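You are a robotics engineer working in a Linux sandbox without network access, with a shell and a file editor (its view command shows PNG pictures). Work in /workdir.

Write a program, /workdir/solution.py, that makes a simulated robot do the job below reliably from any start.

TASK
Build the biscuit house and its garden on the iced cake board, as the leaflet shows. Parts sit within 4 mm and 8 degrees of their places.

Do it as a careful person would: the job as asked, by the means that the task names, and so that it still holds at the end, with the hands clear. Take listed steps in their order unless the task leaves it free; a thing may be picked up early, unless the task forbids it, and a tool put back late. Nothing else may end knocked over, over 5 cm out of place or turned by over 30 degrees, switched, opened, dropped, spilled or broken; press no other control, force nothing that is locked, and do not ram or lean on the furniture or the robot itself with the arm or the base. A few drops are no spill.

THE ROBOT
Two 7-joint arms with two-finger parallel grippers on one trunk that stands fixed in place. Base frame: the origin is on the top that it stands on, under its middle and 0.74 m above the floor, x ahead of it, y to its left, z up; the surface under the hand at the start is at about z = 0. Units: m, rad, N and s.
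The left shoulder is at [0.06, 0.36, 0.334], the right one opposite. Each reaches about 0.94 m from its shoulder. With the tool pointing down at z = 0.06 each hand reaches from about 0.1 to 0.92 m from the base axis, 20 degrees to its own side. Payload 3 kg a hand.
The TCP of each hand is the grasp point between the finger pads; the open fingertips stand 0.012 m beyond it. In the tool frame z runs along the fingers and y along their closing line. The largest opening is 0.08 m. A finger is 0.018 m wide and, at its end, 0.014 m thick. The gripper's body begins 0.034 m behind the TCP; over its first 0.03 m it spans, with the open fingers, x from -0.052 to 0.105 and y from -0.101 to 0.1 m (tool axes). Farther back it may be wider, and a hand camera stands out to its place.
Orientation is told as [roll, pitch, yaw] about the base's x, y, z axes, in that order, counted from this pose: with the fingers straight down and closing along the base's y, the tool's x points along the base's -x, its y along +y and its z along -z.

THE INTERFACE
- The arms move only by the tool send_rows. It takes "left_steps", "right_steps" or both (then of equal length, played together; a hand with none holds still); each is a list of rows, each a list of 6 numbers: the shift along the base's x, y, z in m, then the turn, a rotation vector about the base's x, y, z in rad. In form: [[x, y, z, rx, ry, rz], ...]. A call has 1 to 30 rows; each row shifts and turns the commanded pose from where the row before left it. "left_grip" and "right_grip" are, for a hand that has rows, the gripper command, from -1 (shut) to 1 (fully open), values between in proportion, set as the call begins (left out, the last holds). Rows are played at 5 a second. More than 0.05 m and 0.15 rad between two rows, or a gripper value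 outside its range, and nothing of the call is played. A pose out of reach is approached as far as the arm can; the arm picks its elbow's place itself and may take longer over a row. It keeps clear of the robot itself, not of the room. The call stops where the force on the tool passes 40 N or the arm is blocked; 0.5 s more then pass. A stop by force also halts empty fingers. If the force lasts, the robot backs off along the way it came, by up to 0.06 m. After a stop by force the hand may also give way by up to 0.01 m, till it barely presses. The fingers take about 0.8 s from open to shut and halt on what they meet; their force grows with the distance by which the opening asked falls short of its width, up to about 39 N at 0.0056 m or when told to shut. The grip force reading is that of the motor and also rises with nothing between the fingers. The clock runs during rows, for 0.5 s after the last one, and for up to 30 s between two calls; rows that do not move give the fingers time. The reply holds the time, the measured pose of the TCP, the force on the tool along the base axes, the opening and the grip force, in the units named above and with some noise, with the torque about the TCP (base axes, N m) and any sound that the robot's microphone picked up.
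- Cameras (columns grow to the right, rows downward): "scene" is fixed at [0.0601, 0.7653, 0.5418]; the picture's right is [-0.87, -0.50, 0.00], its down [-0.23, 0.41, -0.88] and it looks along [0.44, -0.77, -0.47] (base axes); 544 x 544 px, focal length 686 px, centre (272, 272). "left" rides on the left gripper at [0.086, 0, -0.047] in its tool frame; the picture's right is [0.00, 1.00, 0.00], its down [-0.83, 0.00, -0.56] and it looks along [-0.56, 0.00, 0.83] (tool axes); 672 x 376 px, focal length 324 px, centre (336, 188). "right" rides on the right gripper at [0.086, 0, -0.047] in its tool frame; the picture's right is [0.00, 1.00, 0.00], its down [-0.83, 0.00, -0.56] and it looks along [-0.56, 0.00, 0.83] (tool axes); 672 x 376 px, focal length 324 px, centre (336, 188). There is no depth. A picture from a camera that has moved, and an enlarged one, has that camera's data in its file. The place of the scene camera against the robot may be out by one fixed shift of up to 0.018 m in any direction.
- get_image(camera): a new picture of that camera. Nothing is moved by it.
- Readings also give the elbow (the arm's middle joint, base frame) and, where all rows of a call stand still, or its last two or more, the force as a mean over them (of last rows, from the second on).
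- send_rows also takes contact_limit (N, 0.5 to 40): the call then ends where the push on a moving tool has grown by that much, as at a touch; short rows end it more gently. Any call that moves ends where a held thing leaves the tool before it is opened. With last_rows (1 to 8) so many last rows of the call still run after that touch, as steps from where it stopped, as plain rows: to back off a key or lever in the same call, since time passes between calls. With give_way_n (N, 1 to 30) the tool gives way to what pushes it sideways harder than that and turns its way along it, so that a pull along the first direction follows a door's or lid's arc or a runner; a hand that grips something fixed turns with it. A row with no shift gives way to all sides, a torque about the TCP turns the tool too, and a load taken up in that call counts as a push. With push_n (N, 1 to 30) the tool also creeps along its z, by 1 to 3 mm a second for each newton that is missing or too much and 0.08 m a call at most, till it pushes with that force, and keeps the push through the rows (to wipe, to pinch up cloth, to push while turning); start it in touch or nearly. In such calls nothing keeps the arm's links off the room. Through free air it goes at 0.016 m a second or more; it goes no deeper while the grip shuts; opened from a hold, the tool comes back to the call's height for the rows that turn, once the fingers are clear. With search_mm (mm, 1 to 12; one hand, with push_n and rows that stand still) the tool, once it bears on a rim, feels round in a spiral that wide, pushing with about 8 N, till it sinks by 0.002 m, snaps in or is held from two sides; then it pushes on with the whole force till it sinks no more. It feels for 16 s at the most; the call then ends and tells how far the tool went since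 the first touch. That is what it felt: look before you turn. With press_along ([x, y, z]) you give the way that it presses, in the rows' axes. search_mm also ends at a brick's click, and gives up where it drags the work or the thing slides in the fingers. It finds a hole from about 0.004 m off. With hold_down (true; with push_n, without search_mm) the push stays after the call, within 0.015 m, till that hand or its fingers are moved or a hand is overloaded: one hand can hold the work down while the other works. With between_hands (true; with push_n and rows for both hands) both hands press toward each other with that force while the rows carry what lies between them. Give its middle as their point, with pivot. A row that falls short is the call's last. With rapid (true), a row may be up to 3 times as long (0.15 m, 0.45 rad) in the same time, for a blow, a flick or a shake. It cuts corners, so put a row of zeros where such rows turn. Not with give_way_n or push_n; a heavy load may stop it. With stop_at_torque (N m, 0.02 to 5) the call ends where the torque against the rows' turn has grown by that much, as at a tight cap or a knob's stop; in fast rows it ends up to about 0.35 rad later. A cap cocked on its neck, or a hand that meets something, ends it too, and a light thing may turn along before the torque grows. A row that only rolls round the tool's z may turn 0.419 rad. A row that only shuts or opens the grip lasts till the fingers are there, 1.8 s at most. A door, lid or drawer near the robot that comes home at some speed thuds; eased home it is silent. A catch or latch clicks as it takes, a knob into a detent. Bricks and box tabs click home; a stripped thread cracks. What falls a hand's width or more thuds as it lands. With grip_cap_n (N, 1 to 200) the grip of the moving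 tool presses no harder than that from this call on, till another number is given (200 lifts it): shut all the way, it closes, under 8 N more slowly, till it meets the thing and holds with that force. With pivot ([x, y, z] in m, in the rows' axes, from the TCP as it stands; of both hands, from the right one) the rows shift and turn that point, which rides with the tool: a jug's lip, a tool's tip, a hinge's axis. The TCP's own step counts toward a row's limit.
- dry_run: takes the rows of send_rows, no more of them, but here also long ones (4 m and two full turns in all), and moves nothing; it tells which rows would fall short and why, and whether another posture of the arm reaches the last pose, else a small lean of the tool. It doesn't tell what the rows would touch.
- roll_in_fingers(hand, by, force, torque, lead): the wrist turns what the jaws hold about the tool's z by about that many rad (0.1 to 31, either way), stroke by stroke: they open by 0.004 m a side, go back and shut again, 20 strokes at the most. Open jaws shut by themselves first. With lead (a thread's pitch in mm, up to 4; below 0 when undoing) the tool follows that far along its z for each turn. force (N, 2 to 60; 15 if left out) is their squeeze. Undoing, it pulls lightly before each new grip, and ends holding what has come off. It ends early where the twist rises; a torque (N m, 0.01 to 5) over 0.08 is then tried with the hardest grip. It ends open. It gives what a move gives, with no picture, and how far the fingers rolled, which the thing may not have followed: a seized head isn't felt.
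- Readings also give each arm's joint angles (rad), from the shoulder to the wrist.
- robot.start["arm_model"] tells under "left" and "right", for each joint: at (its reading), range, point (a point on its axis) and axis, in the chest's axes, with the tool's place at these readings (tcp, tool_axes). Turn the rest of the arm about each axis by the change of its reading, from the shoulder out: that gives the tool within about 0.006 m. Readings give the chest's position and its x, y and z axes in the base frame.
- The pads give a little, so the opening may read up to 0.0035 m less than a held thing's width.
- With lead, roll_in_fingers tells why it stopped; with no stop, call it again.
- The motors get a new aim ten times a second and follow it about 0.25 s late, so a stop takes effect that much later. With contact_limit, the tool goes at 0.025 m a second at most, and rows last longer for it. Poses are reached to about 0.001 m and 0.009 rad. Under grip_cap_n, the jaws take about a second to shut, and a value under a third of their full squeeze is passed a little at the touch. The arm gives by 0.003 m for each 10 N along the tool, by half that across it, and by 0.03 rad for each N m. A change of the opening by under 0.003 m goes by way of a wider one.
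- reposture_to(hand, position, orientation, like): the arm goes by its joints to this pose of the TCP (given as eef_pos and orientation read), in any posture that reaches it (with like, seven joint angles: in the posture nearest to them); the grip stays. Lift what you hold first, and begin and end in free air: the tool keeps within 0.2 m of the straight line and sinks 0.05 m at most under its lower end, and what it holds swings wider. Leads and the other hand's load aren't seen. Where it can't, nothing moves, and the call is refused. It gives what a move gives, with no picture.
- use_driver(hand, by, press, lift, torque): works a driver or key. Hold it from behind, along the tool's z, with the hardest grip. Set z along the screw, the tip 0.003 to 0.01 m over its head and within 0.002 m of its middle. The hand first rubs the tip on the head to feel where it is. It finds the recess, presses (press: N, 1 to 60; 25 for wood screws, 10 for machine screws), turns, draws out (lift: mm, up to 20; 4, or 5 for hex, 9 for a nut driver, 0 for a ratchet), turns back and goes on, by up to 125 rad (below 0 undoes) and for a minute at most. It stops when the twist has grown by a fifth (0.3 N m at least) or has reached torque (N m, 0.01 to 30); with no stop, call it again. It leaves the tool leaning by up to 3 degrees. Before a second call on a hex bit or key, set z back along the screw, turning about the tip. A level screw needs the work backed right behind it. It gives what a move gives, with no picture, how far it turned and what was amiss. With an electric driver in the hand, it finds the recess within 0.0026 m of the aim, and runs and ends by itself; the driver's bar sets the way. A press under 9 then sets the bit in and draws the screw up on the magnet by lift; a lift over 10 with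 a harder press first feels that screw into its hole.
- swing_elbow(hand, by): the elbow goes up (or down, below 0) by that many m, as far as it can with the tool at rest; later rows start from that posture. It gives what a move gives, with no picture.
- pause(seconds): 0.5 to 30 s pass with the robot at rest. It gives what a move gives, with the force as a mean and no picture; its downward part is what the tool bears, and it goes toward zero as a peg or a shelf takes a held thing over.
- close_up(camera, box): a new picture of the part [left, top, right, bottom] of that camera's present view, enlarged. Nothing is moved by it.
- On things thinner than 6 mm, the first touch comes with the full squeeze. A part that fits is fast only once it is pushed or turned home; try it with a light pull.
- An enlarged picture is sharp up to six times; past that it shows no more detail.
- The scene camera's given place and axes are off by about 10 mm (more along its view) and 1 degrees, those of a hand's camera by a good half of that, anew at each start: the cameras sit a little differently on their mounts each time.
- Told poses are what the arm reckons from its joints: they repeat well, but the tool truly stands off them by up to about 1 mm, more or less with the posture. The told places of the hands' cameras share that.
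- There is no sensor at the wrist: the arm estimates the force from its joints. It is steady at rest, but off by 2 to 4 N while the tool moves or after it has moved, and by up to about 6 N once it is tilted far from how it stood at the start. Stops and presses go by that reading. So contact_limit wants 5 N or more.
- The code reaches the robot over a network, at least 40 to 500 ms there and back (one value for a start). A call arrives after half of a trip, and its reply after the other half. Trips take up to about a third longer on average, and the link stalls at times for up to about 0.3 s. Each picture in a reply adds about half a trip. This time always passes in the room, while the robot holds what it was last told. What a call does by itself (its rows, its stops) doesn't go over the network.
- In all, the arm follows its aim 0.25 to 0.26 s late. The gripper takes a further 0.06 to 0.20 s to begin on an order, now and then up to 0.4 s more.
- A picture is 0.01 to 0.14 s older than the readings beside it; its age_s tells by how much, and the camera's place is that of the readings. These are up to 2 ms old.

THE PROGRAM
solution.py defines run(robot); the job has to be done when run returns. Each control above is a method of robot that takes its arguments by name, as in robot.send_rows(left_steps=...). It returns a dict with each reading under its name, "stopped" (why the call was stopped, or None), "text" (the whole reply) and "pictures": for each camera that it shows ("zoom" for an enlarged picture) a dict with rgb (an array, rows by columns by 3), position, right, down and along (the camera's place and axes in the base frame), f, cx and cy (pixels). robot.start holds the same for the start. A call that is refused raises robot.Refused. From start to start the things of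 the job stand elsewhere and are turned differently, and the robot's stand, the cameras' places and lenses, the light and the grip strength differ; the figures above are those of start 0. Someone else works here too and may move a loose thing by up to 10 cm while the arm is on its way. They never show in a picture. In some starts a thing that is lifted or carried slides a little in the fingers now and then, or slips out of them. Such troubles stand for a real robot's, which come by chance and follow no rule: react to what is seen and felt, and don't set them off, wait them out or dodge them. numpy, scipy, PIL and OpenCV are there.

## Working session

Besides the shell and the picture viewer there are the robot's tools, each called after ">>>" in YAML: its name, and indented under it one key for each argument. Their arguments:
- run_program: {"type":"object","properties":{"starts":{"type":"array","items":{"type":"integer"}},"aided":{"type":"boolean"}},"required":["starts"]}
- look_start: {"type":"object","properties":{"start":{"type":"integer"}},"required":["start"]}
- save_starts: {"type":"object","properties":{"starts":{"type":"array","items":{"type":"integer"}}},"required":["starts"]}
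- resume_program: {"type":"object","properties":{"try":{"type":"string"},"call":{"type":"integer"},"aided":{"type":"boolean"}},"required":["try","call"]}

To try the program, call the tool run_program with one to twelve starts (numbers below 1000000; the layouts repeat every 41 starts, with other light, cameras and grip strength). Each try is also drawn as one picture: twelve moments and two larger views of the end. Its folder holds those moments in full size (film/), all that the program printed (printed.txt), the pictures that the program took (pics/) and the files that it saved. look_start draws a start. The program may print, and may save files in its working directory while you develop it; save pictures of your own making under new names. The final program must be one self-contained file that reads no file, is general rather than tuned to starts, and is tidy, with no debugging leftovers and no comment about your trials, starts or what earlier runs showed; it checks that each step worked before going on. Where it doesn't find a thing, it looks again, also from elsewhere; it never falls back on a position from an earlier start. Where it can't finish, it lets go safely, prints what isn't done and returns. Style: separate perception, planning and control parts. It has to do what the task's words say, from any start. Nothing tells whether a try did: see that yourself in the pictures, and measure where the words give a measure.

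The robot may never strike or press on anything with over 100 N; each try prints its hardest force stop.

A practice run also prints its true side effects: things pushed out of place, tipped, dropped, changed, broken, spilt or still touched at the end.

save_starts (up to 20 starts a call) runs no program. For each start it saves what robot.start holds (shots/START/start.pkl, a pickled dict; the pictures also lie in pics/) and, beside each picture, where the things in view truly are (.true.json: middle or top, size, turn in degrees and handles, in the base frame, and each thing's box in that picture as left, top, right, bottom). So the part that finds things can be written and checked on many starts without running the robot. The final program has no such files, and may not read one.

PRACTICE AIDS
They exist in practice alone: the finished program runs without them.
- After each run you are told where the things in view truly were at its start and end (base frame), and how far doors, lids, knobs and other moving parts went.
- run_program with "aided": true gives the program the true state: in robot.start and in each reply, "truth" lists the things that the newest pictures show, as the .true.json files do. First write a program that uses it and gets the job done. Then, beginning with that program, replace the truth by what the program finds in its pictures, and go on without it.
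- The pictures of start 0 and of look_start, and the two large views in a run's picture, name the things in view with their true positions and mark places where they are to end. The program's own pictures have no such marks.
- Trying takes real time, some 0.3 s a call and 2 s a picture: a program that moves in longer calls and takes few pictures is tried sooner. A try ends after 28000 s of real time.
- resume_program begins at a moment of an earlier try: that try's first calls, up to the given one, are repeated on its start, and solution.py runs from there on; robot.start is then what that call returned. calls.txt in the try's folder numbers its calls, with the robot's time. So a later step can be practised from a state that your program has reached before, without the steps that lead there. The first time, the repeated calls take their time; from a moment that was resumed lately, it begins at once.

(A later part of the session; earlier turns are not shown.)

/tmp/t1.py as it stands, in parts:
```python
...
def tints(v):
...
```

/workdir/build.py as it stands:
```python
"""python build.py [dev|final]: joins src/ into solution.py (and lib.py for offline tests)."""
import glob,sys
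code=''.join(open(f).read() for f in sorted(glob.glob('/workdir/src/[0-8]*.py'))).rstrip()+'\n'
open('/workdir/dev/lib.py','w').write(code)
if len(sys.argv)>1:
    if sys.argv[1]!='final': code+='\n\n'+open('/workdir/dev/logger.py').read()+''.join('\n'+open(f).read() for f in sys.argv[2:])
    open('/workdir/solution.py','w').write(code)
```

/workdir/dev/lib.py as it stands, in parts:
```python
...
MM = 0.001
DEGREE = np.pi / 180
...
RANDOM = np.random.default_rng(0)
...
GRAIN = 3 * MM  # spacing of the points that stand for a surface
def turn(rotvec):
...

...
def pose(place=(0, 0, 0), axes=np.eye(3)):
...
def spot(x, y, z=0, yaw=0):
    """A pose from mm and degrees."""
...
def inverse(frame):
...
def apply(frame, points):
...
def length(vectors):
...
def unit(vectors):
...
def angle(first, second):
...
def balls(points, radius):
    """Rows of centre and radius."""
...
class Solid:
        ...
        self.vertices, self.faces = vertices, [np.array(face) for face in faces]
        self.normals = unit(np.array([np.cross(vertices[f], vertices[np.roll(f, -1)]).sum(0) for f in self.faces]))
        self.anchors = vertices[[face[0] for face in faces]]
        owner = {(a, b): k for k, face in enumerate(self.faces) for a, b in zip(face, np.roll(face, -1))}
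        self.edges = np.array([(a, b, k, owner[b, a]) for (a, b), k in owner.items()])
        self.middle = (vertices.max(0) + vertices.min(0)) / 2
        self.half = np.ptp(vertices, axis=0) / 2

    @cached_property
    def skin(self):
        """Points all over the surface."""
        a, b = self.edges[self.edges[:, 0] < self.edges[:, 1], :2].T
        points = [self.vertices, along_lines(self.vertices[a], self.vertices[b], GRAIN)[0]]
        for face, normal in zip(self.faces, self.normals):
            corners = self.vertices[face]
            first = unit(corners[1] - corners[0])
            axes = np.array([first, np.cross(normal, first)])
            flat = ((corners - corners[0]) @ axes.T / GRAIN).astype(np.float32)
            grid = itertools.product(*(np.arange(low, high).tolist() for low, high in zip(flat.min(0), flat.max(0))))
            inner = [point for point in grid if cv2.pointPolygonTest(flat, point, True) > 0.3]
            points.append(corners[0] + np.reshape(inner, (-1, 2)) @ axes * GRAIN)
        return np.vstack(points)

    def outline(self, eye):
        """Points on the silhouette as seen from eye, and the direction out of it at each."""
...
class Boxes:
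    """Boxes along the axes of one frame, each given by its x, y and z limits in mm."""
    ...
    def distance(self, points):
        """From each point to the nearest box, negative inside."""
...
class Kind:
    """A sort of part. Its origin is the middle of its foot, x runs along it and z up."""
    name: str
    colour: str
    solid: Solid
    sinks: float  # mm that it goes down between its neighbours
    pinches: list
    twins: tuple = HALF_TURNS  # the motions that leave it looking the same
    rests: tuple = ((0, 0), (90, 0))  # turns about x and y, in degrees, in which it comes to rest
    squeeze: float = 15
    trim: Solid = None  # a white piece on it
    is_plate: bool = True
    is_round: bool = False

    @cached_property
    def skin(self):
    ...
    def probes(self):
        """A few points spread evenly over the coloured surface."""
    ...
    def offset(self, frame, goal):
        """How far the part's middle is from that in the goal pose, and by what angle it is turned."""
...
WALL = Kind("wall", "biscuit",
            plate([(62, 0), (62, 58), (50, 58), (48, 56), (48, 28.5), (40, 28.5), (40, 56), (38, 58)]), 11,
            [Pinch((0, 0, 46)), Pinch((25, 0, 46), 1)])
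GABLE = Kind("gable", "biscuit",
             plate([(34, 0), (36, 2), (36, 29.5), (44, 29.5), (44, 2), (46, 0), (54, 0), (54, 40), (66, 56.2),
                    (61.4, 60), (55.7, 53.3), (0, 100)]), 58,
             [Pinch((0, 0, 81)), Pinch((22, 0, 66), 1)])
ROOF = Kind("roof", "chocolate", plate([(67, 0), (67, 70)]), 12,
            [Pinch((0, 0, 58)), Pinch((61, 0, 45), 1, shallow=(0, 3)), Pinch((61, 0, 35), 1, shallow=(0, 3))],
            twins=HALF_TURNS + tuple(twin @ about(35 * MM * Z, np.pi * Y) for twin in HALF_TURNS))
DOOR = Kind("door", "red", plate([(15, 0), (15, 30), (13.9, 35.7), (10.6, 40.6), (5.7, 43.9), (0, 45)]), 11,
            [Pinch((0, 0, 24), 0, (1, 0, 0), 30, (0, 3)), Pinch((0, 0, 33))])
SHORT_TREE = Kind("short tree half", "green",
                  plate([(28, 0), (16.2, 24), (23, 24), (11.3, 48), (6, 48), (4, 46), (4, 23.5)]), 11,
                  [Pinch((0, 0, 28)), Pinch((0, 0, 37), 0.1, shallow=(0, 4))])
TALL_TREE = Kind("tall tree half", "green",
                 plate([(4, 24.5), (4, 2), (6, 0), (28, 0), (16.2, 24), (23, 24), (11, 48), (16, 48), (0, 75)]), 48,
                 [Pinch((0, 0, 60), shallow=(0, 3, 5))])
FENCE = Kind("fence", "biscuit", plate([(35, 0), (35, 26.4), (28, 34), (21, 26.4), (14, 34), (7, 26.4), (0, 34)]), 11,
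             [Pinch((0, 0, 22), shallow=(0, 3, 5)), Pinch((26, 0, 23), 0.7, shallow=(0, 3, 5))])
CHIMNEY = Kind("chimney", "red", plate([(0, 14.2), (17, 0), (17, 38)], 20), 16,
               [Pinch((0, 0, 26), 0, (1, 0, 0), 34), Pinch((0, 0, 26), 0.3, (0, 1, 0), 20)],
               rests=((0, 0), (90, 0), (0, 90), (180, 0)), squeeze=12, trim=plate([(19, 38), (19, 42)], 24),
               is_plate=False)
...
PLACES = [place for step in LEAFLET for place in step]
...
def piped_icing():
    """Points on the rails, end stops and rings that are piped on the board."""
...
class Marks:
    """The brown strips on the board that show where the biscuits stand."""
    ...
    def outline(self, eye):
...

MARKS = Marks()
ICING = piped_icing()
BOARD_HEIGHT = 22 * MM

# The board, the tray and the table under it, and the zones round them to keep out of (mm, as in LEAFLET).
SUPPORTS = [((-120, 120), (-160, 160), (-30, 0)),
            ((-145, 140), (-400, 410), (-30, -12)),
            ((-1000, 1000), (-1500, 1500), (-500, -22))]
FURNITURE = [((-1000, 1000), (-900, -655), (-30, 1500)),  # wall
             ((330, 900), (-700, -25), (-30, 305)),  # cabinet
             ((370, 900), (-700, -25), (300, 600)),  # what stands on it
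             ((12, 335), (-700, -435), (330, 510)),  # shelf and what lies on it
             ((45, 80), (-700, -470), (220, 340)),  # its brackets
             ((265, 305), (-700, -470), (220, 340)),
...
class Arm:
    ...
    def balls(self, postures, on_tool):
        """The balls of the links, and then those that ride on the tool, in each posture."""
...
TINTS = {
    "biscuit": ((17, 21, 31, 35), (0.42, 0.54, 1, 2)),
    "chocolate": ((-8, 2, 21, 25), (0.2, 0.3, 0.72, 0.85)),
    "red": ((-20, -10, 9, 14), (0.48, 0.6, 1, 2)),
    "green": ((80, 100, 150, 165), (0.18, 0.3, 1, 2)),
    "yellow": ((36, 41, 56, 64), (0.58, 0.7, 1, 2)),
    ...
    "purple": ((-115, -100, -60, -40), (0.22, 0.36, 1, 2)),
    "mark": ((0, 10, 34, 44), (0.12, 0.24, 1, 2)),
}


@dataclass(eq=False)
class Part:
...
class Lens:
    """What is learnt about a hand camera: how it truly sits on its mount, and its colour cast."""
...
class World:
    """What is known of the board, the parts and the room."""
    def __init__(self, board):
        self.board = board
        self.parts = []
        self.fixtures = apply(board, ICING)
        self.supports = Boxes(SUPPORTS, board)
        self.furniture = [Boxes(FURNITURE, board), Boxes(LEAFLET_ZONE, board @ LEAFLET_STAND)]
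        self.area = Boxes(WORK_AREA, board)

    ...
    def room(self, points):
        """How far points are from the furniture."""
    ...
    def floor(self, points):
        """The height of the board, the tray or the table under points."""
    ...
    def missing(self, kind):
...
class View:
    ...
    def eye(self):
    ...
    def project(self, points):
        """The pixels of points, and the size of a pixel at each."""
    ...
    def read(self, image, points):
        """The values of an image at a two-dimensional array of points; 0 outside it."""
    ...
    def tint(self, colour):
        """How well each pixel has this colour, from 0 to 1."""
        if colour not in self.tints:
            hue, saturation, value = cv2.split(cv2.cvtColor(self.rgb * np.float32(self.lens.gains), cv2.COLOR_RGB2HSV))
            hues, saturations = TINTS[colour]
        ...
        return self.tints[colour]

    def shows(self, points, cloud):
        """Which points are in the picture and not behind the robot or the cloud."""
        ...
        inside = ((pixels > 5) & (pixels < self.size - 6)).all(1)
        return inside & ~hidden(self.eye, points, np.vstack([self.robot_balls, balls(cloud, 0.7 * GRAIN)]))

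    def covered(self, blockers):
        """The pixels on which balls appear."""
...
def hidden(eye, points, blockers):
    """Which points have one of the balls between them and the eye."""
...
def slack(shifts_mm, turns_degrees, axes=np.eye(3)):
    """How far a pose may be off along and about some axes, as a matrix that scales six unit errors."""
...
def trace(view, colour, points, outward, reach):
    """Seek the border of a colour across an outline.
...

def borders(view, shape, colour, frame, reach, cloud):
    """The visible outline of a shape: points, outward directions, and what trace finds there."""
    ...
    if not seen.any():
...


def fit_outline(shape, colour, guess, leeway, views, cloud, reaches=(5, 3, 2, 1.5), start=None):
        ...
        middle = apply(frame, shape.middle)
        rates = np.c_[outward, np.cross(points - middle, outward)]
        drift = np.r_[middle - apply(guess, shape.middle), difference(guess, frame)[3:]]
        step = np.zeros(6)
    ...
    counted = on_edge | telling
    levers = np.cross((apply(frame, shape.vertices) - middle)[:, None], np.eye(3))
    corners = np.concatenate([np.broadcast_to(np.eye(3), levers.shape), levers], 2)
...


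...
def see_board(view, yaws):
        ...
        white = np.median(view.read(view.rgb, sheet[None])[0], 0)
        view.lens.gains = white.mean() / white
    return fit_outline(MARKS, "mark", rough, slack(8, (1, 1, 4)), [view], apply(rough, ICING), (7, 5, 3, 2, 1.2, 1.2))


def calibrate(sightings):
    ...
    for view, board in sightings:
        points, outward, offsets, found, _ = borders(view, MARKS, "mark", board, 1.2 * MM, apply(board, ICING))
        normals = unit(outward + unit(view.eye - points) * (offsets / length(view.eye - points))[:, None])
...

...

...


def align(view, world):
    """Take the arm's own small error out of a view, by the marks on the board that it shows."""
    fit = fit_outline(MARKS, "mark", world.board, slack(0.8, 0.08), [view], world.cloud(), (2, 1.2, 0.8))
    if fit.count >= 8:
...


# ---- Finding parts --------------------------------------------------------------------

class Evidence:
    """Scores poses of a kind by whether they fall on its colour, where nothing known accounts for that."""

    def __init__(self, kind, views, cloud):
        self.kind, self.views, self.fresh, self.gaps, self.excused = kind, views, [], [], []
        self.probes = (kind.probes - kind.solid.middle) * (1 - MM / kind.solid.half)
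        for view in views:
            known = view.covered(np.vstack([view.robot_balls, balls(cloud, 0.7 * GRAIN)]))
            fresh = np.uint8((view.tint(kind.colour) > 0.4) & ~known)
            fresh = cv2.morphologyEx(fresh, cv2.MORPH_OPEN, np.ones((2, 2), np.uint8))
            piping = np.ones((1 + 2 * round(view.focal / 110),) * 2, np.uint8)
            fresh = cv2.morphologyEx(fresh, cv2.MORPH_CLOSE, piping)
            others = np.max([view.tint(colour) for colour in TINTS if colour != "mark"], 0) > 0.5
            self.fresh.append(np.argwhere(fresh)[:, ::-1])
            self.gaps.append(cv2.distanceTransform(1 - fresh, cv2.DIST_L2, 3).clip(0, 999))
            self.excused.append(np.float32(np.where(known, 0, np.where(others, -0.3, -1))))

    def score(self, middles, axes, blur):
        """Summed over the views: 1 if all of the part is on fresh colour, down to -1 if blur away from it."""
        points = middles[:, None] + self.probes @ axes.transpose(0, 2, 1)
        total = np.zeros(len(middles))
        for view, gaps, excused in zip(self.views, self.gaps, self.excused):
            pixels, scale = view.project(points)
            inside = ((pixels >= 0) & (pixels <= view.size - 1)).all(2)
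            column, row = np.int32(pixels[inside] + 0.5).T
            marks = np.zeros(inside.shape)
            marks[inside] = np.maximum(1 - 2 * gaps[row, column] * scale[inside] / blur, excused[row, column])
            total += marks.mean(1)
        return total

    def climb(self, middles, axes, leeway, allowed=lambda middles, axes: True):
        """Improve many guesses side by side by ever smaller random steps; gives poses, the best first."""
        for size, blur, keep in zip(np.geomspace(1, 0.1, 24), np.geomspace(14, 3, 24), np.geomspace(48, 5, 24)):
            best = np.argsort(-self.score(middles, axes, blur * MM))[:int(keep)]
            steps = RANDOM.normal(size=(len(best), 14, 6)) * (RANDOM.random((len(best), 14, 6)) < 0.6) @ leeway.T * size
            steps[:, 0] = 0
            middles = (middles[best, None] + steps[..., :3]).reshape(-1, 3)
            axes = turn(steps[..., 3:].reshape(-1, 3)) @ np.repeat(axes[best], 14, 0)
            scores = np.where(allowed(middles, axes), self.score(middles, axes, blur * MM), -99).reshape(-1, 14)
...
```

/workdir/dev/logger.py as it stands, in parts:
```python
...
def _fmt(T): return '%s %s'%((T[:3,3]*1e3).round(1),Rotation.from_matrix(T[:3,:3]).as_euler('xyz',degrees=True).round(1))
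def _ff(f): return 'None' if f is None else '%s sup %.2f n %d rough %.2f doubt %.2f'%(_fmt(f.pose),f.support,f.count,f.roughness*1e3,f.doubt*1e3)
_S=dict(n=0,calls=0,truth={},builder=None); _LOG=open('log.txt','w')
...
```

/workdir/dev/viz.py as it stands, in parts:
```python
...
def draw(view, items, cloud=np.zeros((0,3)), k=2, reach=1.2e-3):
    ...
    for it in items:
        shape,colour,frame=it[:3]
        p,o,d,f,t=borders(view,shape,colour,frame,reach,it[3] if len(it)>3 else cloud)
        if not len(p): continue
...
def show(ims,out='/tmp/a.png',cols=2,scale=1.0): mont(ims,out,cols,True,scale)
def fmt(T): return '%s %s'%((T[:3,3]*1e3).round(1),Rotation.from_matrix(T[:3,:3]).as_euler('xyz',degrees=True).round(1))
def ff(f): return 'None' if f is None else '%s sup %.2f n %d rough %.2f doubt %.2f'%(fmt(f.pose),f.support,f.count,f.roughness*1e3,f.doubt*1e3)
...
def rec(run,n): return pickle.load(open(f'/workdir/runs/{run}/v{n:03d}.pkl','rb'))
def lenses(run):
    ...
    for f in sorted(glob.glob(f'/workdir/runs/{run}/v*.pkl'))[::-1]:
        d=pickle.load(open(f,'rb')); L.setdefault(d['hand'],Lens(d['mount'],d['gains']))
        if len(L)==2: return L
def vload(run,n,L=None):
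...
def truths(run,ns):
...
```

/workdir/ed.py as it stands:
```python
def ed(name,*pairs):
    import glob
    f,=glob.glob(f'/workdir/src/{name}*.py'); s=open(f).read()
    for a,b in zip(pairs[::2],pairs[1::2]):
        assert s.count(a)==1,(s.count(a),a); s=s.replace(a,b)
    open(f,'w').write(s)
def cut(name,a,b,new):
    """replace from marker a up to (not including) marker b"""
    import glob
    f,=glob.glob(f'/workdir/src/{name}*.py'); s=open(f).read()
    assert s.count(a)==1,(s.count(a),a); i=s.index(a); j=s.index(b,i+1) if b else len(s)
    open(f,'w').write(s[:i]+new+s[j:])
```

View /tmp/a.png

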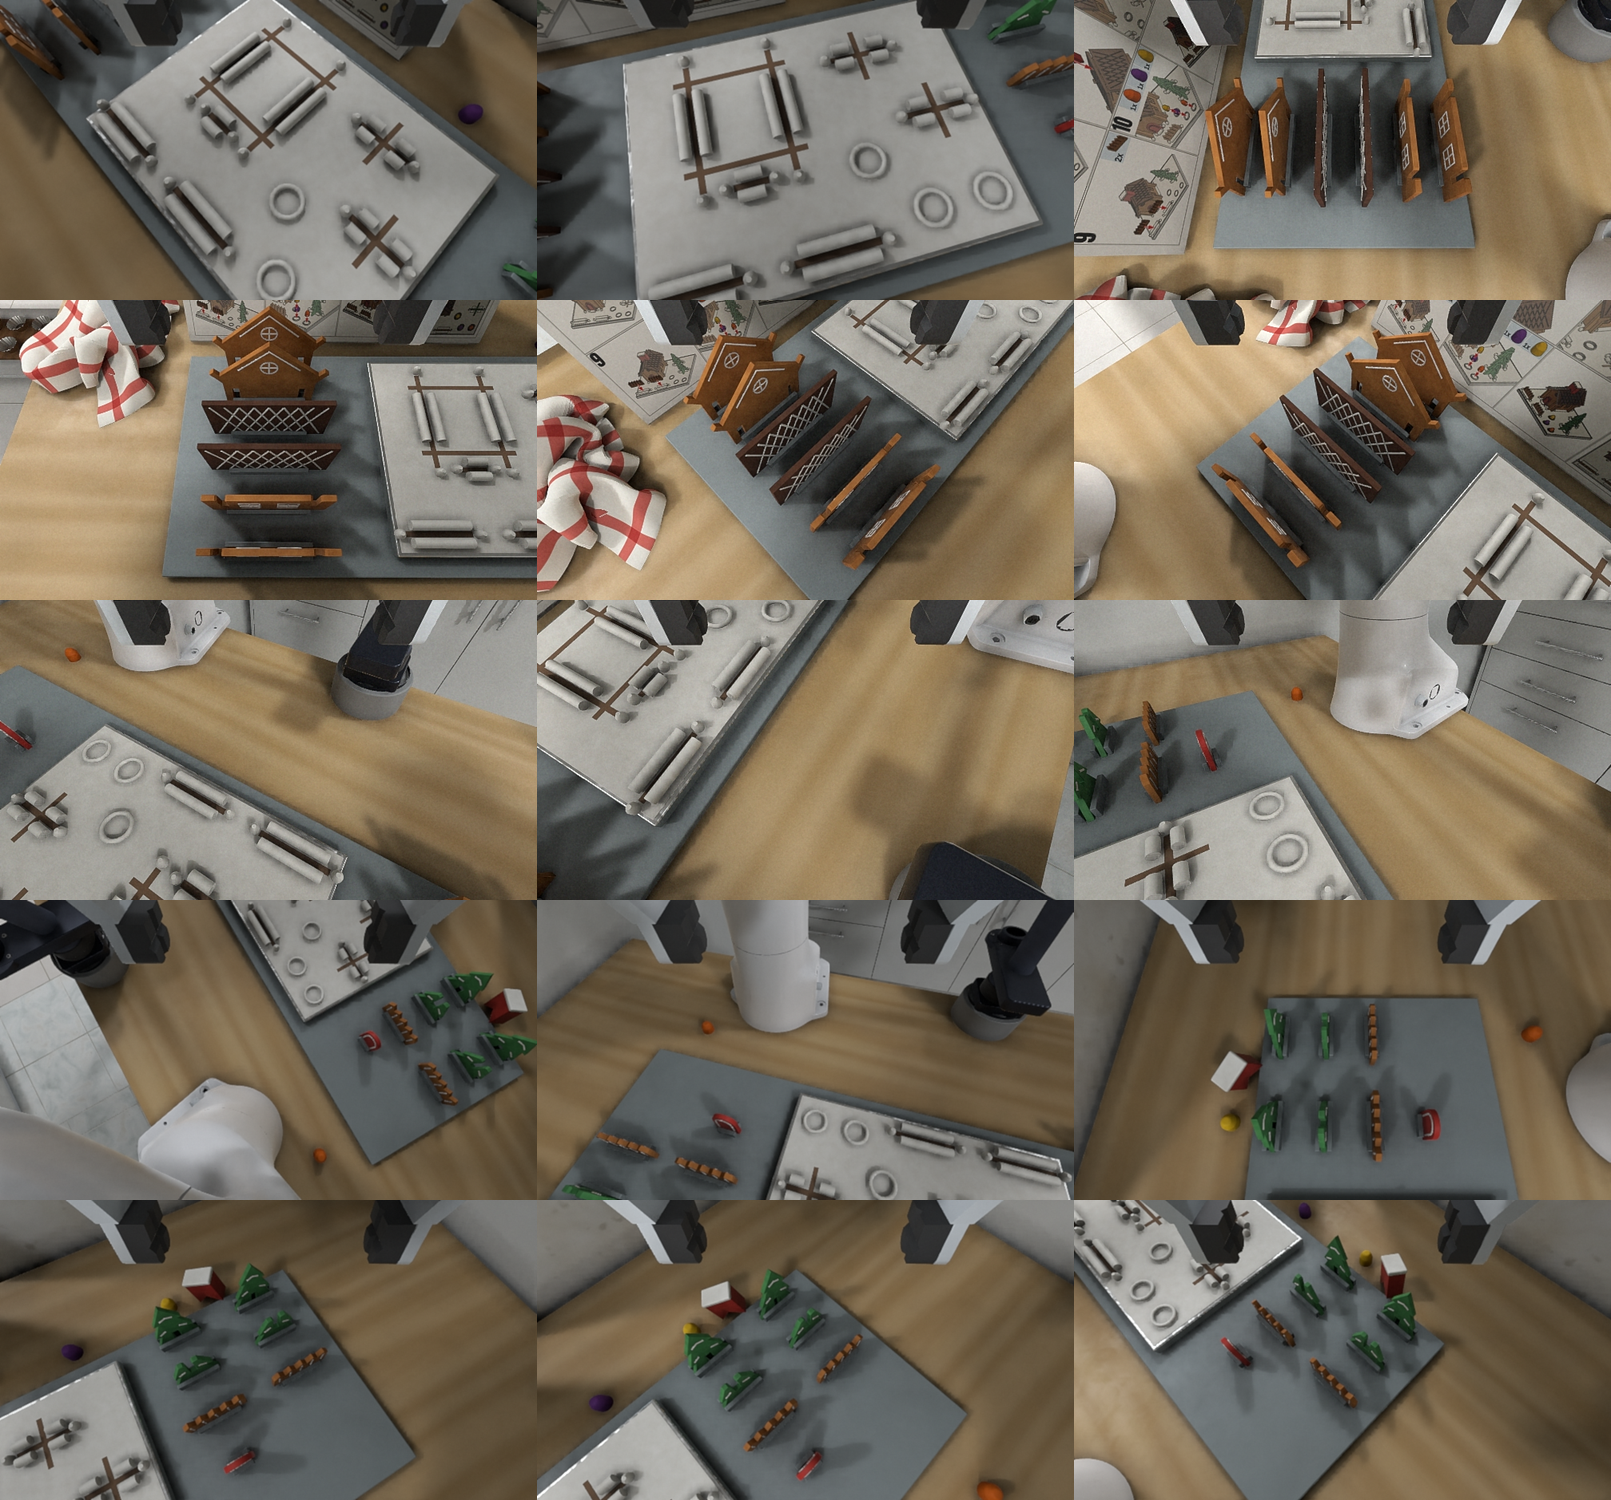

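```bash
cd /workdir && cat > /tmp/e.py <<'E'
from ed import *
ed('10','''    @cached_property
    def skin(self):
        return np.vstack([solid.skin for solid in (self.solid, self.trim) if solid])
''','''    @cached_property
    def coats(self):
        """The piece of each colour."""
        return {self.colour: self.solid, **({"white": self.trim} if self.trim else {})}

    @cached_property
    def skin(self):
        return np.vstack([solid.skin for solid in self.coats.values()])
''',
'''    sinks: float  # mm that it goes down between its neighbours
    pinches: list
''','''    sinks: float = 0  # mm that it goes down between its neighbours
    pinches: list = ()
''',
'''MARKS = Marks()
ICING = piped_icing()
BOARD_HEIGHT = 22 * MM
''','''MARKS = Marks()
BOARD = Kind("board", "mark", MARKS)
ICING = piped_icing()
BOARD_HEIGHT = 22 * MM

# The slots of the tray that carries the board, each made for one kind, and points on their rails.
SLOTS = [(kind, spot(x, y, -12, 90)) for kind, xs, ys in (
    (WALL, (-115, -69), (290,)), (ROOF, (-23, 23), (290,)), (GABLE, (69, 115), (290,)), (DOOR, (-50,), (-235,)),
    (FENCE, (5,), (-235, -340)), (SHORT_TREE, (60,), (-235, -340)), (TALL_TREE, (115,), (-235, -340)))
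    for x in xs for y in ys]
SLOT_RAILS = np.vstack([Boxes([(np.array([-1, 1]) * (kind.solid.half[0] / MM - 7), (side * 4, side * 8), (0, 10))
                               for side in (-1, 1)], frame).skin() for kind, frame in SLOTS])
''')
ed('30','self.fixtures = apply(board, ICING)','self.fixtures = apply(board, np.vstack([ICING, SLOT_RAILS]))',
'''        if colour not in self.tints:
            hue,''','''        if colour == "white" and colour not in self.tints:
            self.tints[colour] = np.float32(np.interp((self.rgb * self.lens.gains).min(2) / WHITE, (0.35, 1), (0, 1)))
        if colour not in self.tints:
            hue,''',
'''    "mark": ((0, 10, 34, 44), (0.12, 0.24, 1, 2)),
}
''','''    "mark": ((0, 10, 34, 44), (0.12, 0.24, 1, 2)),
}
WHITE = 170  # the level to which the board's icing is brought in each camera
''',
'''        return inside & ~hidden(self.eye, points, np.vstack([self.robot_balls, balls(cloud, 0.7 * GRAIN)]))
''','''        if inside.any():
            inside[inside] = ~hidden(self.eye, points[inside], np.vstack([self.robot_balls, balls(cloud, 0.7 * GRAIN)]))
        return inside
''',
'view.lens.gains = white.mean() / white','view.lens.gains = WHITE / white',
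'fit_outline(MARKS, "mark", rough,','fit_outline(BOARD, rough,',
'borders(view, MARKS, "mark", board,','borders(view, BOARD, board,',
'fit_outline(MARKS, "mark", world.board,','fit_outline(BOARD, world.board,',
)
cut('30','def borders(','        rates = np.c_[outward','''def borders(view, kind, frame, reach, cloud):
    """The visible outline of a part: points, outward directions, and what trace finds there."""
    result = [(np.zeros((0, 3)), np.zeros((0, 3)), np.zeros(0), np.zeros(0, bool), np.zeros(0, bool))]
    for colour, solid in kind.coats.items():
        points, outward = solid.outline(apply(inverse(frame), view.eye))
        points, outward = apply(frame, points), outward @ frame[:3, :3].T
        rest = [apply(frame, other.skin) for other in kind.coats.values() if other is not solid]
        seen = view.shows(points, np.vstack([cloud] + rest))
        if seen.any():
            result.append((points[seen], outward[seen]) + trace(view, colour, points[seen], outward[seen], reach))
    return tuple(map(np.concatenate, zip(*result)))


def fit_outline(kind, guess, leeway, views, cloud, reaches=(5, 3, 2, 1.5), start=None):
    """Move a part from its guessed pose, within a leeway made by slack, onto its edges in the views."""
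    stiffness = np.linalg.inv(leeway @ leeway.T)
    frame = guess if start is None else start
    for reach in np.array(reaches) * MM:
        points, outward, offsets, found, telling = map(
            np.concatenate, zip(*(borders(view, kind, frame, reach, cloud) for view in views)))
        middle = kind.middle(frame)
''')
ed('30','middle - apply(guess, shape.middle)','middle - kind.middle(guess)','apply(frame, shape.vertices)','apply(frame, kind.solid.vertices)')
cut('30','# ---- Finding parts',None,'''# ---- Finding parts --------------------------------------------------------------------

class Evidence:
    """Scores poses of a kind by whether they fall on its colour, where nothing known accounts for that."""

    def __init__(self, kind, views, cloud):
        self.kind, self.views, self.fresh, self.gaps, self.excused = kind, views, [], [], []
        self.probes = (kind.probes - kind.solid.middle) * (1 - MM / kind.solid.half)
        for view in views:
            known = view.covered(np.vstack([view.robot_balls, balls(cloud, 0.7 * GRAIN)]))
            fresh = np.uint8((view.tint(kind.colour) > 0.4) & ~known)
            fresh = cv2.morphologyEx(fresh, cv2.MORPH_OPEN, np.ones((2, 2), np.uint8))
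            piping = np.ones((1 + 2 * round(view.focal / 110),) * 2, np.uint8)
            fresh = cv2.morphologyEx(fresh, cv2.MORPH_CLOSE, piping)
            others = np.max([view.tint(colour) for colour in {*TINTS, *kind.coats} - {"mark"}], 0) > 0.6
            self.fresh.append(np.argwhere(fresh)[:, ::-1])
            self.gaps.append(cv2.distanceTransform(1 - fresh, cv2.DIST_L2, 3).clip(0, 999))
            self.excused.append(np.float32(np.where(known, 0, np.where(others, -0.3, -1))))

    def score(self, middles, axes, blur):
        """Summed over the views: 1 if all of the part is on fresh colour, down to -1 if blur away from it."""
        points = middles[:, None] + self.probes @ axes.transpose(0, 2, 1)
        total = np.zeros(len(middles))
        for view, gaps, excused in zip(self.views, self.gaps, self.excused):
            pixels, scale = view.project(points)
            inside = ((pixels >= 0) & (pixels <= view.size - 1)).all(2)
            column, row = np.int32(pixels[inside] + 0.5).T
            marks = np.zeros(inside.shape)
            marks[inside] = np.maximum(1 - 2 * gaps[row, column] * scale[inside] / blur, excused[row, column])
            total += marks.mean(1)
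        return total

    def climb(self, middles, axes, leeway, allowed=lambda middles, axes: True):
        """Improve many guesses side by side by ever smaller random steps; gives the best pose."""
        for size, blur, keep in zip(np.geomspace(1, 0.1, 20), np.geomspace(14, 3, 20), np.geomspace(32, 4, 20)):
            best = np.argsort(-self.score(middles, axes, blur * MM))[:int(keep)]
            steps = RANDOM.normal(size=(len(best), 14, 6)) * (RANDOM.random((len(best), 14, 6)) < 0.6) @ leeway.T * size
            steps[:, 0] = 0
            middles = (middles[best, None] + steps[..., :3]).reshape(-1, 3)
            axes = turn(steps[..., 3:].reshape(-1, 3)) @ np.repeat(axes[best], 14, 0)
            scores = np.where(allowed(middles, axes), self.score(middles, axes, blur * MM), -99).reshape(-1, 14)
            winners = (np.arange(len(best)) * 14 + scores.argmax(1))[np.argsort(-scores.max(1))]
            middles, axes = middles[winners], axes[winners]
        return pose(middles[0] - axes[0] @ self.kind.solid.middle, axes[0])

    def guesses(self, world):
        """Middles and axes of random resting poses that each put a point of the part on a fresh pixel."""
        corners = self.kind.solid.vertices - self.kind.solid.middle
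        result = [(np.zeros((0, 3)), np.zeros((0, 3, 3)))]
        for view, pixels in zip(self.views, self.fresh):
            count = min(2500, 2 * len(pixels))
            if count:
                axes = resting_axes(self.kind, RANDOM.integers(len(self.kind.rests), size=count), RANDOM.uniform(0, 360, count))
                rays = view.rays(RANDOM.choice(pixels, count))
                arms = (axes @ RANDOM.choice(self.probes, count)[..., None])[..., 0]
                heights = arms[:, 2] - (axes[:, 2] @ corners.T).min(1)
                middles = np.tile(world.board[:3, 3], (count, 1))
                for _ in range(2):
                    spans = (world.floor(middles) + heights - view.eye[2]) / np.minimum(rays[:, 2], -0.01)
                    middles = view.eye + spans[:, None] * rays - arms
                result.append((middles, axes))
        return map(np.concatenate, zip(*result))


def resting_axes(kind, rests, yaws):
    return Rotation.from_euler("xyz", np.c_[np.array(kind.rests)[rests], yaws], degrees=True).as_matrix()


def ways_to_lie(kind, guess):
    """The axes of the resting poses that look much like a guessed pose."""
    if kind.is_round:
        ways = [(rest, yaw) for rest, (tip, _) in enumerate(kind.rests) for yaw in range(0, 360, 60 if tip % 180 else 360)]
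        return resting_axes(kind, *np.array(ways).T)
    ups, result = resting_axes(kind, np.arange(len(kind.rests)), np.zeros(len(kind.rests)))[:, 2], []
    for quarter, up in itertools.product(Rotation.create_group("O").as_matrix(), ups):
        axes = guess[:3, :3] @ quarter
        if angle(axes @ up, Z) < 60 * DEGREE and (abs(quarter[1, 1]) > 0.5 or not kind.is_plate):
            level = pose(axes=turn(unit(np.cross(axes @ up, Z)) * angle(axes @ up, Z)) @ axes)
            if all(kind.offset(level, pose(axes=other))[1] > 10 * DEGREE for other in result):
                result.append(level[:3, :3])
    return result


def fit_resting(kind, guess, views, world, cloud):
    """Fit a loose part: flat on what is under it, unless a tilted pose is clearly better."""
    middle, corners = kind.middle(guess), kind.solid.vertices - kind.solid.middle
    leeway, fits = slack((5, 5, 0.3), (0.3, 0.3, 40 if kind.is_round else 12)), []
    for axes in ways_to_lie(kind, guess):
        drop = middle[2] + (corners @ axes[2]).min() - world.floor(middle)
        fits.append(fit_outline(kind, pose(middle - axes @ kind.solid.middle - drop * Z, axes), leeway, views, cloud))
    fits.sort(key=lambda fit: fit.roughness)
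    tilted = min((fit_outline(kind, start, slack(5, 15), views, cloud, (7, 5, 3, 2, 1.5))
                  for start in [guess] + [fit.pose for fit in fits[:3]]), key=lambda fit: fit.roughness)
    return tilted if not fits or tilted.roughness < fits[0].roughness - 0.1 else fits[0]


def nearest_views(views, point, count=6):
    """The views that have a point in them, the most detailed first."""
    showing = [view for view in views if view.shows(point[None], np.zeros((0, 3)))[0]]
    return sorted(showing, key=lambda view: view.project(point)[1])[:count]


def search(kind, views, world):
    """Find one more part of a kind anywhere in the views; gives a Fit or None."""
    cloud = world.cloud()
    evidence, solids = Evidence(kind, views, cloud), cKDTree(cloud)

    def allowed(middles, axes):
        points = middles[:, None] + evidence.probes[:12] @ axes.transpose(0, 2, 1)
        above = (points[..., 2] - world.floor(points)).min(1, initial=0) > -3 * MM
        return above & (world.area.distance(middles) < 0) & (world.room(middles) > 5 * MM)

    middles, axes = evidence.guesses(world)
    scores = np.where(allowed(middles, axes), evidence.score(middles, axes, 14 * MM), -99)
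    for _ in range(4):
        if scores.max(initial=0) < 0.5:
            break
        near = (length(middles - middles[scores.argmax()]) < kind.radius) & (scores > -99)
        scores[near] = -99
        guess = evidence.climb(middles[near], axes[near], slack((9, 9, 3), (6, 6, 14)), allowed)
        close = nearest_views(views, kind.middle(guess))
        if len(close) > 1:
            fit = fit_resting(kind, guess, close, world, cloud)
            DEBUG(kind, guess, fit)
            if fit.good and np.mean(solids.query(apply(fit.pose, kind.probes))[0] < 2.5 * MM) < 0.5:
                return fit
    return None


def slot_leeway(frame):
    """How a biscuit can stand between two rails."""
    return slack((6, 1.5, 0.5), (5, 0.5, 1), frame[:3, :3])


def check_slots(views, world):
    """Add to the world the parts that the views show in the tray's slots."""
    expected = World(world.board)
    expected.parts = [Part(kind, world.board @ frame, racked=True) for kind, frame in SLOTS]
    for part in expected.parts:
        close = nearest_views(views, part.kind.middle(part.pose))
        fit = close and fit_outline(part.kind, part.pose, slot_leeway(part.pose), close, expected.cloud(part))
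        DEBUG(part.kind, part.pose, fit)
        if fit and fit.support > 0.45:
            world.parts.append(Part(part.kind, fit.pose, racked=True))


def take_stock(views, world):
    """Add to the world the missing parts that the views show, the large ones first."""
    for kind in sorted(dict(PLACES), key=lambda kind: -len(kind.skin)):
        while world.missing(kind) and (fit := search(kind, views, world)):
            world.parts.append(Part(kind, fit.pose))


DEBUG = lambda *a: None


def track(kind, guess, leeway, views, cloud):
    """Fit a part that should be near a guessed pose, also if it has slid or tipped somewhat."""
    fit = fit_outline(kind, guess, leeway, views, cloud)
    if fit.support > 0.85:
        return fit
    steps = RANDOM.normal(size=(600, 6)) @ leeway.T * 1.5
    found = Evidence(kind, views, cloud).climb(kind.middle(guess) + steps[:, :3], turn(steps[:, 3:]) @ guess[:3, :3], leeway)
    other = fit_outline(kind, guess, leeway, views, cloud, start=found)
    return other if other.count * other.support > 1.1 * fit.count * fit.support else fit


''')
E
python - < /tmp/e.py; python build.py
sed -i 's/f.roughness\*1e3/f.roughness/' dev/viz.py dev/logger.py
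python - <<'E'
s=open('/workdir/dev/viz.py').read()
s=s.replace("shape,colour,frame=it[:3]","kind,frame=it[:2]").replace("borders(view,shape,colour,frame,reach,it[3] if len(it)>3 else cloud)","borders(view,kind,frame,reach,it[2] if len(it)>2 else cloud)")
s=s.replace("L.setdefault(d['hand'],Lens(d['mount'],d['gains']))","L.setdefault(d['hand'],Lens(d['mount'],d['gains']))")
open('/workdir/dev/viz.py','w').write(s)
E
cat > dev/evalstock.py <<'E'
import sys,time; sys.path.insert(0,'/workdir/dev')
from viz import *
import lib
verbose='-v' in sys.argv
def dbg(kind,g,fit):
    if verbose or not fit.good: print('   ?',kind.name,fmt(g),'->',ff(fit))
    info[id(fit.pose)]=fit
lib.DEBUG=dbg; info={}
for run in [a for a in sys.argv[1:] if a[0]!='-']:
    N=[n for n in range(len(glob.glob(f'/workdir/runs/{run}/v*.pkl'))) if n<40 and not rec(run,n)['parts']]
    L=lenses(run); V=[vload(run,n,L) for n in N[2:]]; W=World(V[-1].d['board']); T=truths(run,N)
    t=time.time(); check_slots(V,W); t1=time.time(); take_stock(V,W); print(run,'%.0fs %.0fs'%(t1-t,time.time()-t1),'missing',[k.name for k in dict(PLACES) if W.missing(k)])
    for p in W.parts:
        sk=apply(p.pose,p.kind.skin); c=(sk.max(0)+sk.min(0))/2
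        t=min([t for t in T if p.kind.name in t['name']],key=lambda t:length(c-t['centre']),default=None); f=info[id(p.pose)]
        e=((c-t['centre'])*1e3).round(1) if t else None; tilt=angle(p.pose[:3,2],Z)/DEGREE
        if verbose or t is None or abs(e).max()>2 or f.support<.75 or abs(tilt-t['tilt'])>3 or p.kind is CHIMNEY: print('  %-16s'%p.kind.name,e,'tilt %.1f/%s yaw %.1f/%s'%(tilt,t and t['tilt'],np.degrees(np.arctan2(p.pose[1,0],p.pose[0,0])),t and t['yaw']),'sup %.2f n %d r %.2f'%(f.support,f.count,f.roughness))
E
(python dev/evalstock.py 009_start0 009_start5 009_start7 > /tmp/o1 2>&1 & python dev/evalstock.py 009_start11 009_start16 009_start37 > /tmp/o2 2>&1; wait; cat /tmp/o1 /tmp/o2)
```

```text
009_start0 3s 10s missing []
  door             [ 0.1 -0.2  0.6] tilt 0.3/0 yaw 89.5/-90.0 sup 0.70 n 237 r 0.50
  short tree half  [-0.1 -1.1 -0.1] tilt 4.0/0 yaw 90.5/-90.0 sup 0.83 n 344 r 0.48
  short tree half  [-0.3 -0.1  0.4] tilt 3.2/0 yaw 91.1/-90.0 sup 0.81 n 350 r 0.47
  tall tree half   [-0.6 -0.8 -0.2] tilt 3.0/0 yaw 89.5/-90.0 sup 0.80 n 352 r 0.49
  chimney          [ 0.5  0.6 -0.4] tilt 0.3/0 yaw 25.8/-153.0 sup 0.97 n 540 r 0.40
  orange gumdrop   None tilt 0.0/None yaw 8.5/None sup 0.97 n 166 r 0.28
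  purple gumdrop   [-1.5 -0.8  3.2] tilt 18.4/0 yaw -10.6/66.0 sup 0.96 n 129 r 0.22
009_start5 3s 10s missing []
  door             [0.  0.2 1.4] tilt 1.1/0 yaw 90.4/-90.0 sup 0.67 n 272 r 0.57
  fence            [-0.5 -0.   1.3] tilt 3.4/0 yaw 89.9/-90.0 sup 0.86 n 403 r 0.43
  tall tree half   [-1.7 -0.6  0. ] tilt 4.2/0 yaw 90.1/-90.0 sup 0.62 n 430 r 0.64
  tall tree half   [-1.4 -0.3  0.3] tilt 1.8/0 yaw 90.0/-90.0 sup 0.74 n 529 r 0.52
  chimney          [0.3 0.3 0.3] tilt 0.1/0 yaw -80.2/-80.0 sup 0.91 n 455 r 0.42
009_start7 2s 10s missing []
  short tree half  [ 0.6 -0.1  0.6] tilt 1.2/0 yaw 89.0/-90.0 sup 0.75 n 319 r 0.51
  short tree half  [ 0.2  0.2 -0.3] tilt 0.5/0 yaw 89.1/-90.0 sup 0.70 n 329 r 0.56
  tall tree half   [ 2.1 -0.  -1. ] tilt 3.2/0 yaw 87.7/-90.0 sup 0.81 n 373 r 0.51
  chimney          [-0.5  0.9  0.4] tilt 0.2/0 yaw -81.9/-82.0 sup 0.82 n 538 r 0.48
  orange gumdrop   None tilt 0.0/None yaw 27.3/None sup 0.86 n 165 r 0.39
009_start11 3s 10s missing []
  door             [1.4 0.4 0.4] tilt 1.2/0 yaw 90.5/-90.0 sup 0.67 n 236 r 0.58
  fence            [0.1 0.4 0.2] tilt 4.1/0 yaw 90.7/-90.0 sup 0.69 n 275 r 0.53
  fence            [0.9 0.4 0.2] tilt 2.5/0 yaw 89.7/-90.0 sup 0.68 n 416 r 0.53
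  short tree half  [ 1.5 -0.7  0.1] tilt 2.3/0 yaw 89.5/-90.0 sup 0.74 n 377 r 0.56
  short tree half  [ 0.6  0.3 -0.2] tilt 1.3/0 yaw 89.9/-90.0 sup 0.66 n 359 r 0.58
  tall tree half   [ 0.4 -1.2  0.2] tilt 1.9/0 yaw 89.0/-90.0 sup 0.74 n 408 r 0.58
  tall tree half   [-0.3 -0.1 -0.2] tilt 0.8/0 yaw 89.8/-90.0 sup 0.62 n 351 r 0.56
  chimney          [-0.7  0.1  0.7] tilt 0.2/0 yaw 146.4/146.0 sup 0.90 n 489 r 0.40
  orange gumdrop   [ 1.5 -0.8  2.7] tilt 122.0/122 yaw -129.2/-146.0 sup 0.73 n 180 r 0.52
  purple gumdrop   [0.9 1.  0.1] tilt 0.0/0 yaw -7.8/151.0 sup 0.71 n 163 r 0.52
009_start16 3s 10s missing []
  short tree half  [ 1.3 -0.9 -0.7] tilt 3.3/0 yaw 90.3/-90.0 sup 0.86 n 391 r 0.43
  short tree half  [ 2.  -0.2 -0.9] tilt 3.0/0 yaw 91.2/-90.0 sup 0.86 n 472 r 0.45
  tall tree half   [ 1.2 -0.5 -1.3] tilt 2.8/0 yaw 89.9/-90.0 sup 0.74 n 427 r 0.54
  chimney          [1.4 1.3 0.1] tilt 20.0/17 yaw 53.4/-125.0 sup 0.88 n 550 r 0.41
  orange gumdrop   None tilt 0.0/None yaw -9.5/None sup 0.94 n 223 r 0.35
009_start37 2s 11s missing []
  door             [-0.4  2.2  2.2] tilt 0.5/0 yaw 91.2/-90.0 sup 0.68 n 236 r 0.63
  fence            [0.5 1.2 1.1] tilt 1.3/0 yaw 89.7/-90.0 sup 0.72 n 373 r 0.52
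  fence            [0.3 0.8 0.7] tilt 2.6/0 yaw 89.9/-90.0 sup 0.73 n 436 r 0.53
  short tree half  [-0.   0.1  2. ] tilt 2.6/0 yaw 89.5/-90.0 sup 0.71 n 369 r 0.59
  short tree half  [0.1 0.8 0.6] tilt 1.3/0 yaw 90.1/-90.0 sup 0.69 n 329 r 0.56
  tall tree half   [2.1 0.7 0. ] tilt 4.2/0 yaw 88.7/-90.0 sup 0.77 n 351 r 0.53
  chimney          [-1.1  1.   1.8] tilt 0.2/0 yaw -80.8/-81.0 sup 0.70 n 403 r 0.55
  orange gumdrop   None tilt 0.0/None yaw 41.9/None sup 0.95 n 178 r 0.38
  yellow gumdrop   [0.4 2.2 1.3] tilt 0.0/0 yaw 20.8/-98.0 sup 0.68 n 155 r 0.59
```

```bash
cd /workdir && wc -l src/* && cat > /tmp/v.py <<'E'
import sys; sys.path.insert(0,'/workdir/dev')
from viz import *
run='009_start37'
L=lenses(run); V=[vload(run,n,L) for n in range(2,23)]; W=World(V[-1].d['board']); print(fmt(W.board))
check_slots(V,W); take_stock(V,W)
ims=[]
for v in V[-4:]:
    im=draw(v,[(p.kind,p.pose,W.cloud(p)) for p in W.parts],k=4,reach=1.5e-3)
    c=v.project(apply(W.board,np.array([50,-290,10])*MM))[0]*4
    x=int(np.clip(c[0]-450,0,im.shape[1]-900)); y=int(np.clip(c[1]-380,0,im.shape[0]-760))
    ims.append(im[y:y+760,x:x+900])
show(ims,cols=2,scale=0.9)
E
python /tmp/v.py; grep -A2 calibrate runs/009_start*/log.txt | cut -c1-150
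```

```text
  189 src/00_head.py
  186 src/10_kit.py
  119 src/20_robot.py
  473 src/30_see.py
  258 src/40_plan.py
  103 src/50_body.py
  101 src/60_task.py
 1429 total
[354.7  -4.2  23.8] [ 0.   0.  -0.4]
runs/009_start0/log.txt:[24 32s cpu3] calibrate [355.1  -4.8  22.6] [ 0.   0.  -0.1]
runs/009_start0/log.txt-     left [ 1.7 -0.8  0. ] [-0.5 -0.2 -0. ] [0.966 0.99  1.047]
runs/009_start0/log.txt-     right [ 5.6  2.4 -0.2] [ 0.5 -0.5 -0.2] [0.988 0.991 1.021]
--
runs/009_start11/log.txt:[25 32s cpu4] calibrate [ 355.2 -204.8   22.7] [ 0.   0.  -0.4]
runs/009_start11/log.txt-     left [-1.6 -0.3 -8.9] [-0.1 -0.3  0.6] [0.97  0.989 1.045]
runs/009_start11/log.txt-     right [-2.1 -3.  -3.5] [-1.  -0.3  0.8] [0.982 0.984 1.035]
--
runs/009_start16/log.txt:[23 28s cpu3] calibrate [ 355.5 -105.1   22.3] [0.  0.  0.2]
runs/009_start16/log.txt-     left [ 0.3 -7.4 -1.4] [-0.6  0.4  0.1] [0.979 0.99  1.032]
runs/009_start16/log.txt-     right [-1.9 -1.4 -6.4] [-0.3  0.4 -0.2] [0.987 0.993 1.02 ]
--
runs/009_start37/log.txt:[24 31s cpu3] calibrate [354.7  -4.2  23.8] [ 0.   0.  -0.4]
runs/009_start37/log.txt-     left [-1.7 -5.3 -6.7] [0.4 0.3 0.1] [0.964 0.978 1.063]
runs/009_start37/log.txt-     right [ 4.9  0.2 -5. ] [ 0.2 -0.8  0.4] [0.992 0.981 1.029]
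--
runs/009_start5/log.txt:[22 34s cpu3] calibrate [ 305.  -105.1   23.2] [ 0.   0.  -0.1]
runs/009_start5/log.txt-     left [-3.2 -3.5  3.3] [-0.2  0.1  0.4] [0.979 0.98  1.044]
runs/009_start5/log.txt-     right [-7.5 -5.9 -1.1] [-0.5 -0.1  0.2] [0.981 0.978 1.044]
--
runs/009_start7/log.txt:[24 30s cpu3] calibrate [355.2  -4.8  22.5] [ 0.   0.  -0.3]
runs/009_start7/log.txt-     left [  0.8   1.4 -10.3] [0.2 0.  0.2] [0.991 0.985 1.025]
runs/009_start7/log.txt-     right [6.2 1.8 4.3] [ 0.  -0.   0.1] [0.962 1.005 1.035]
```

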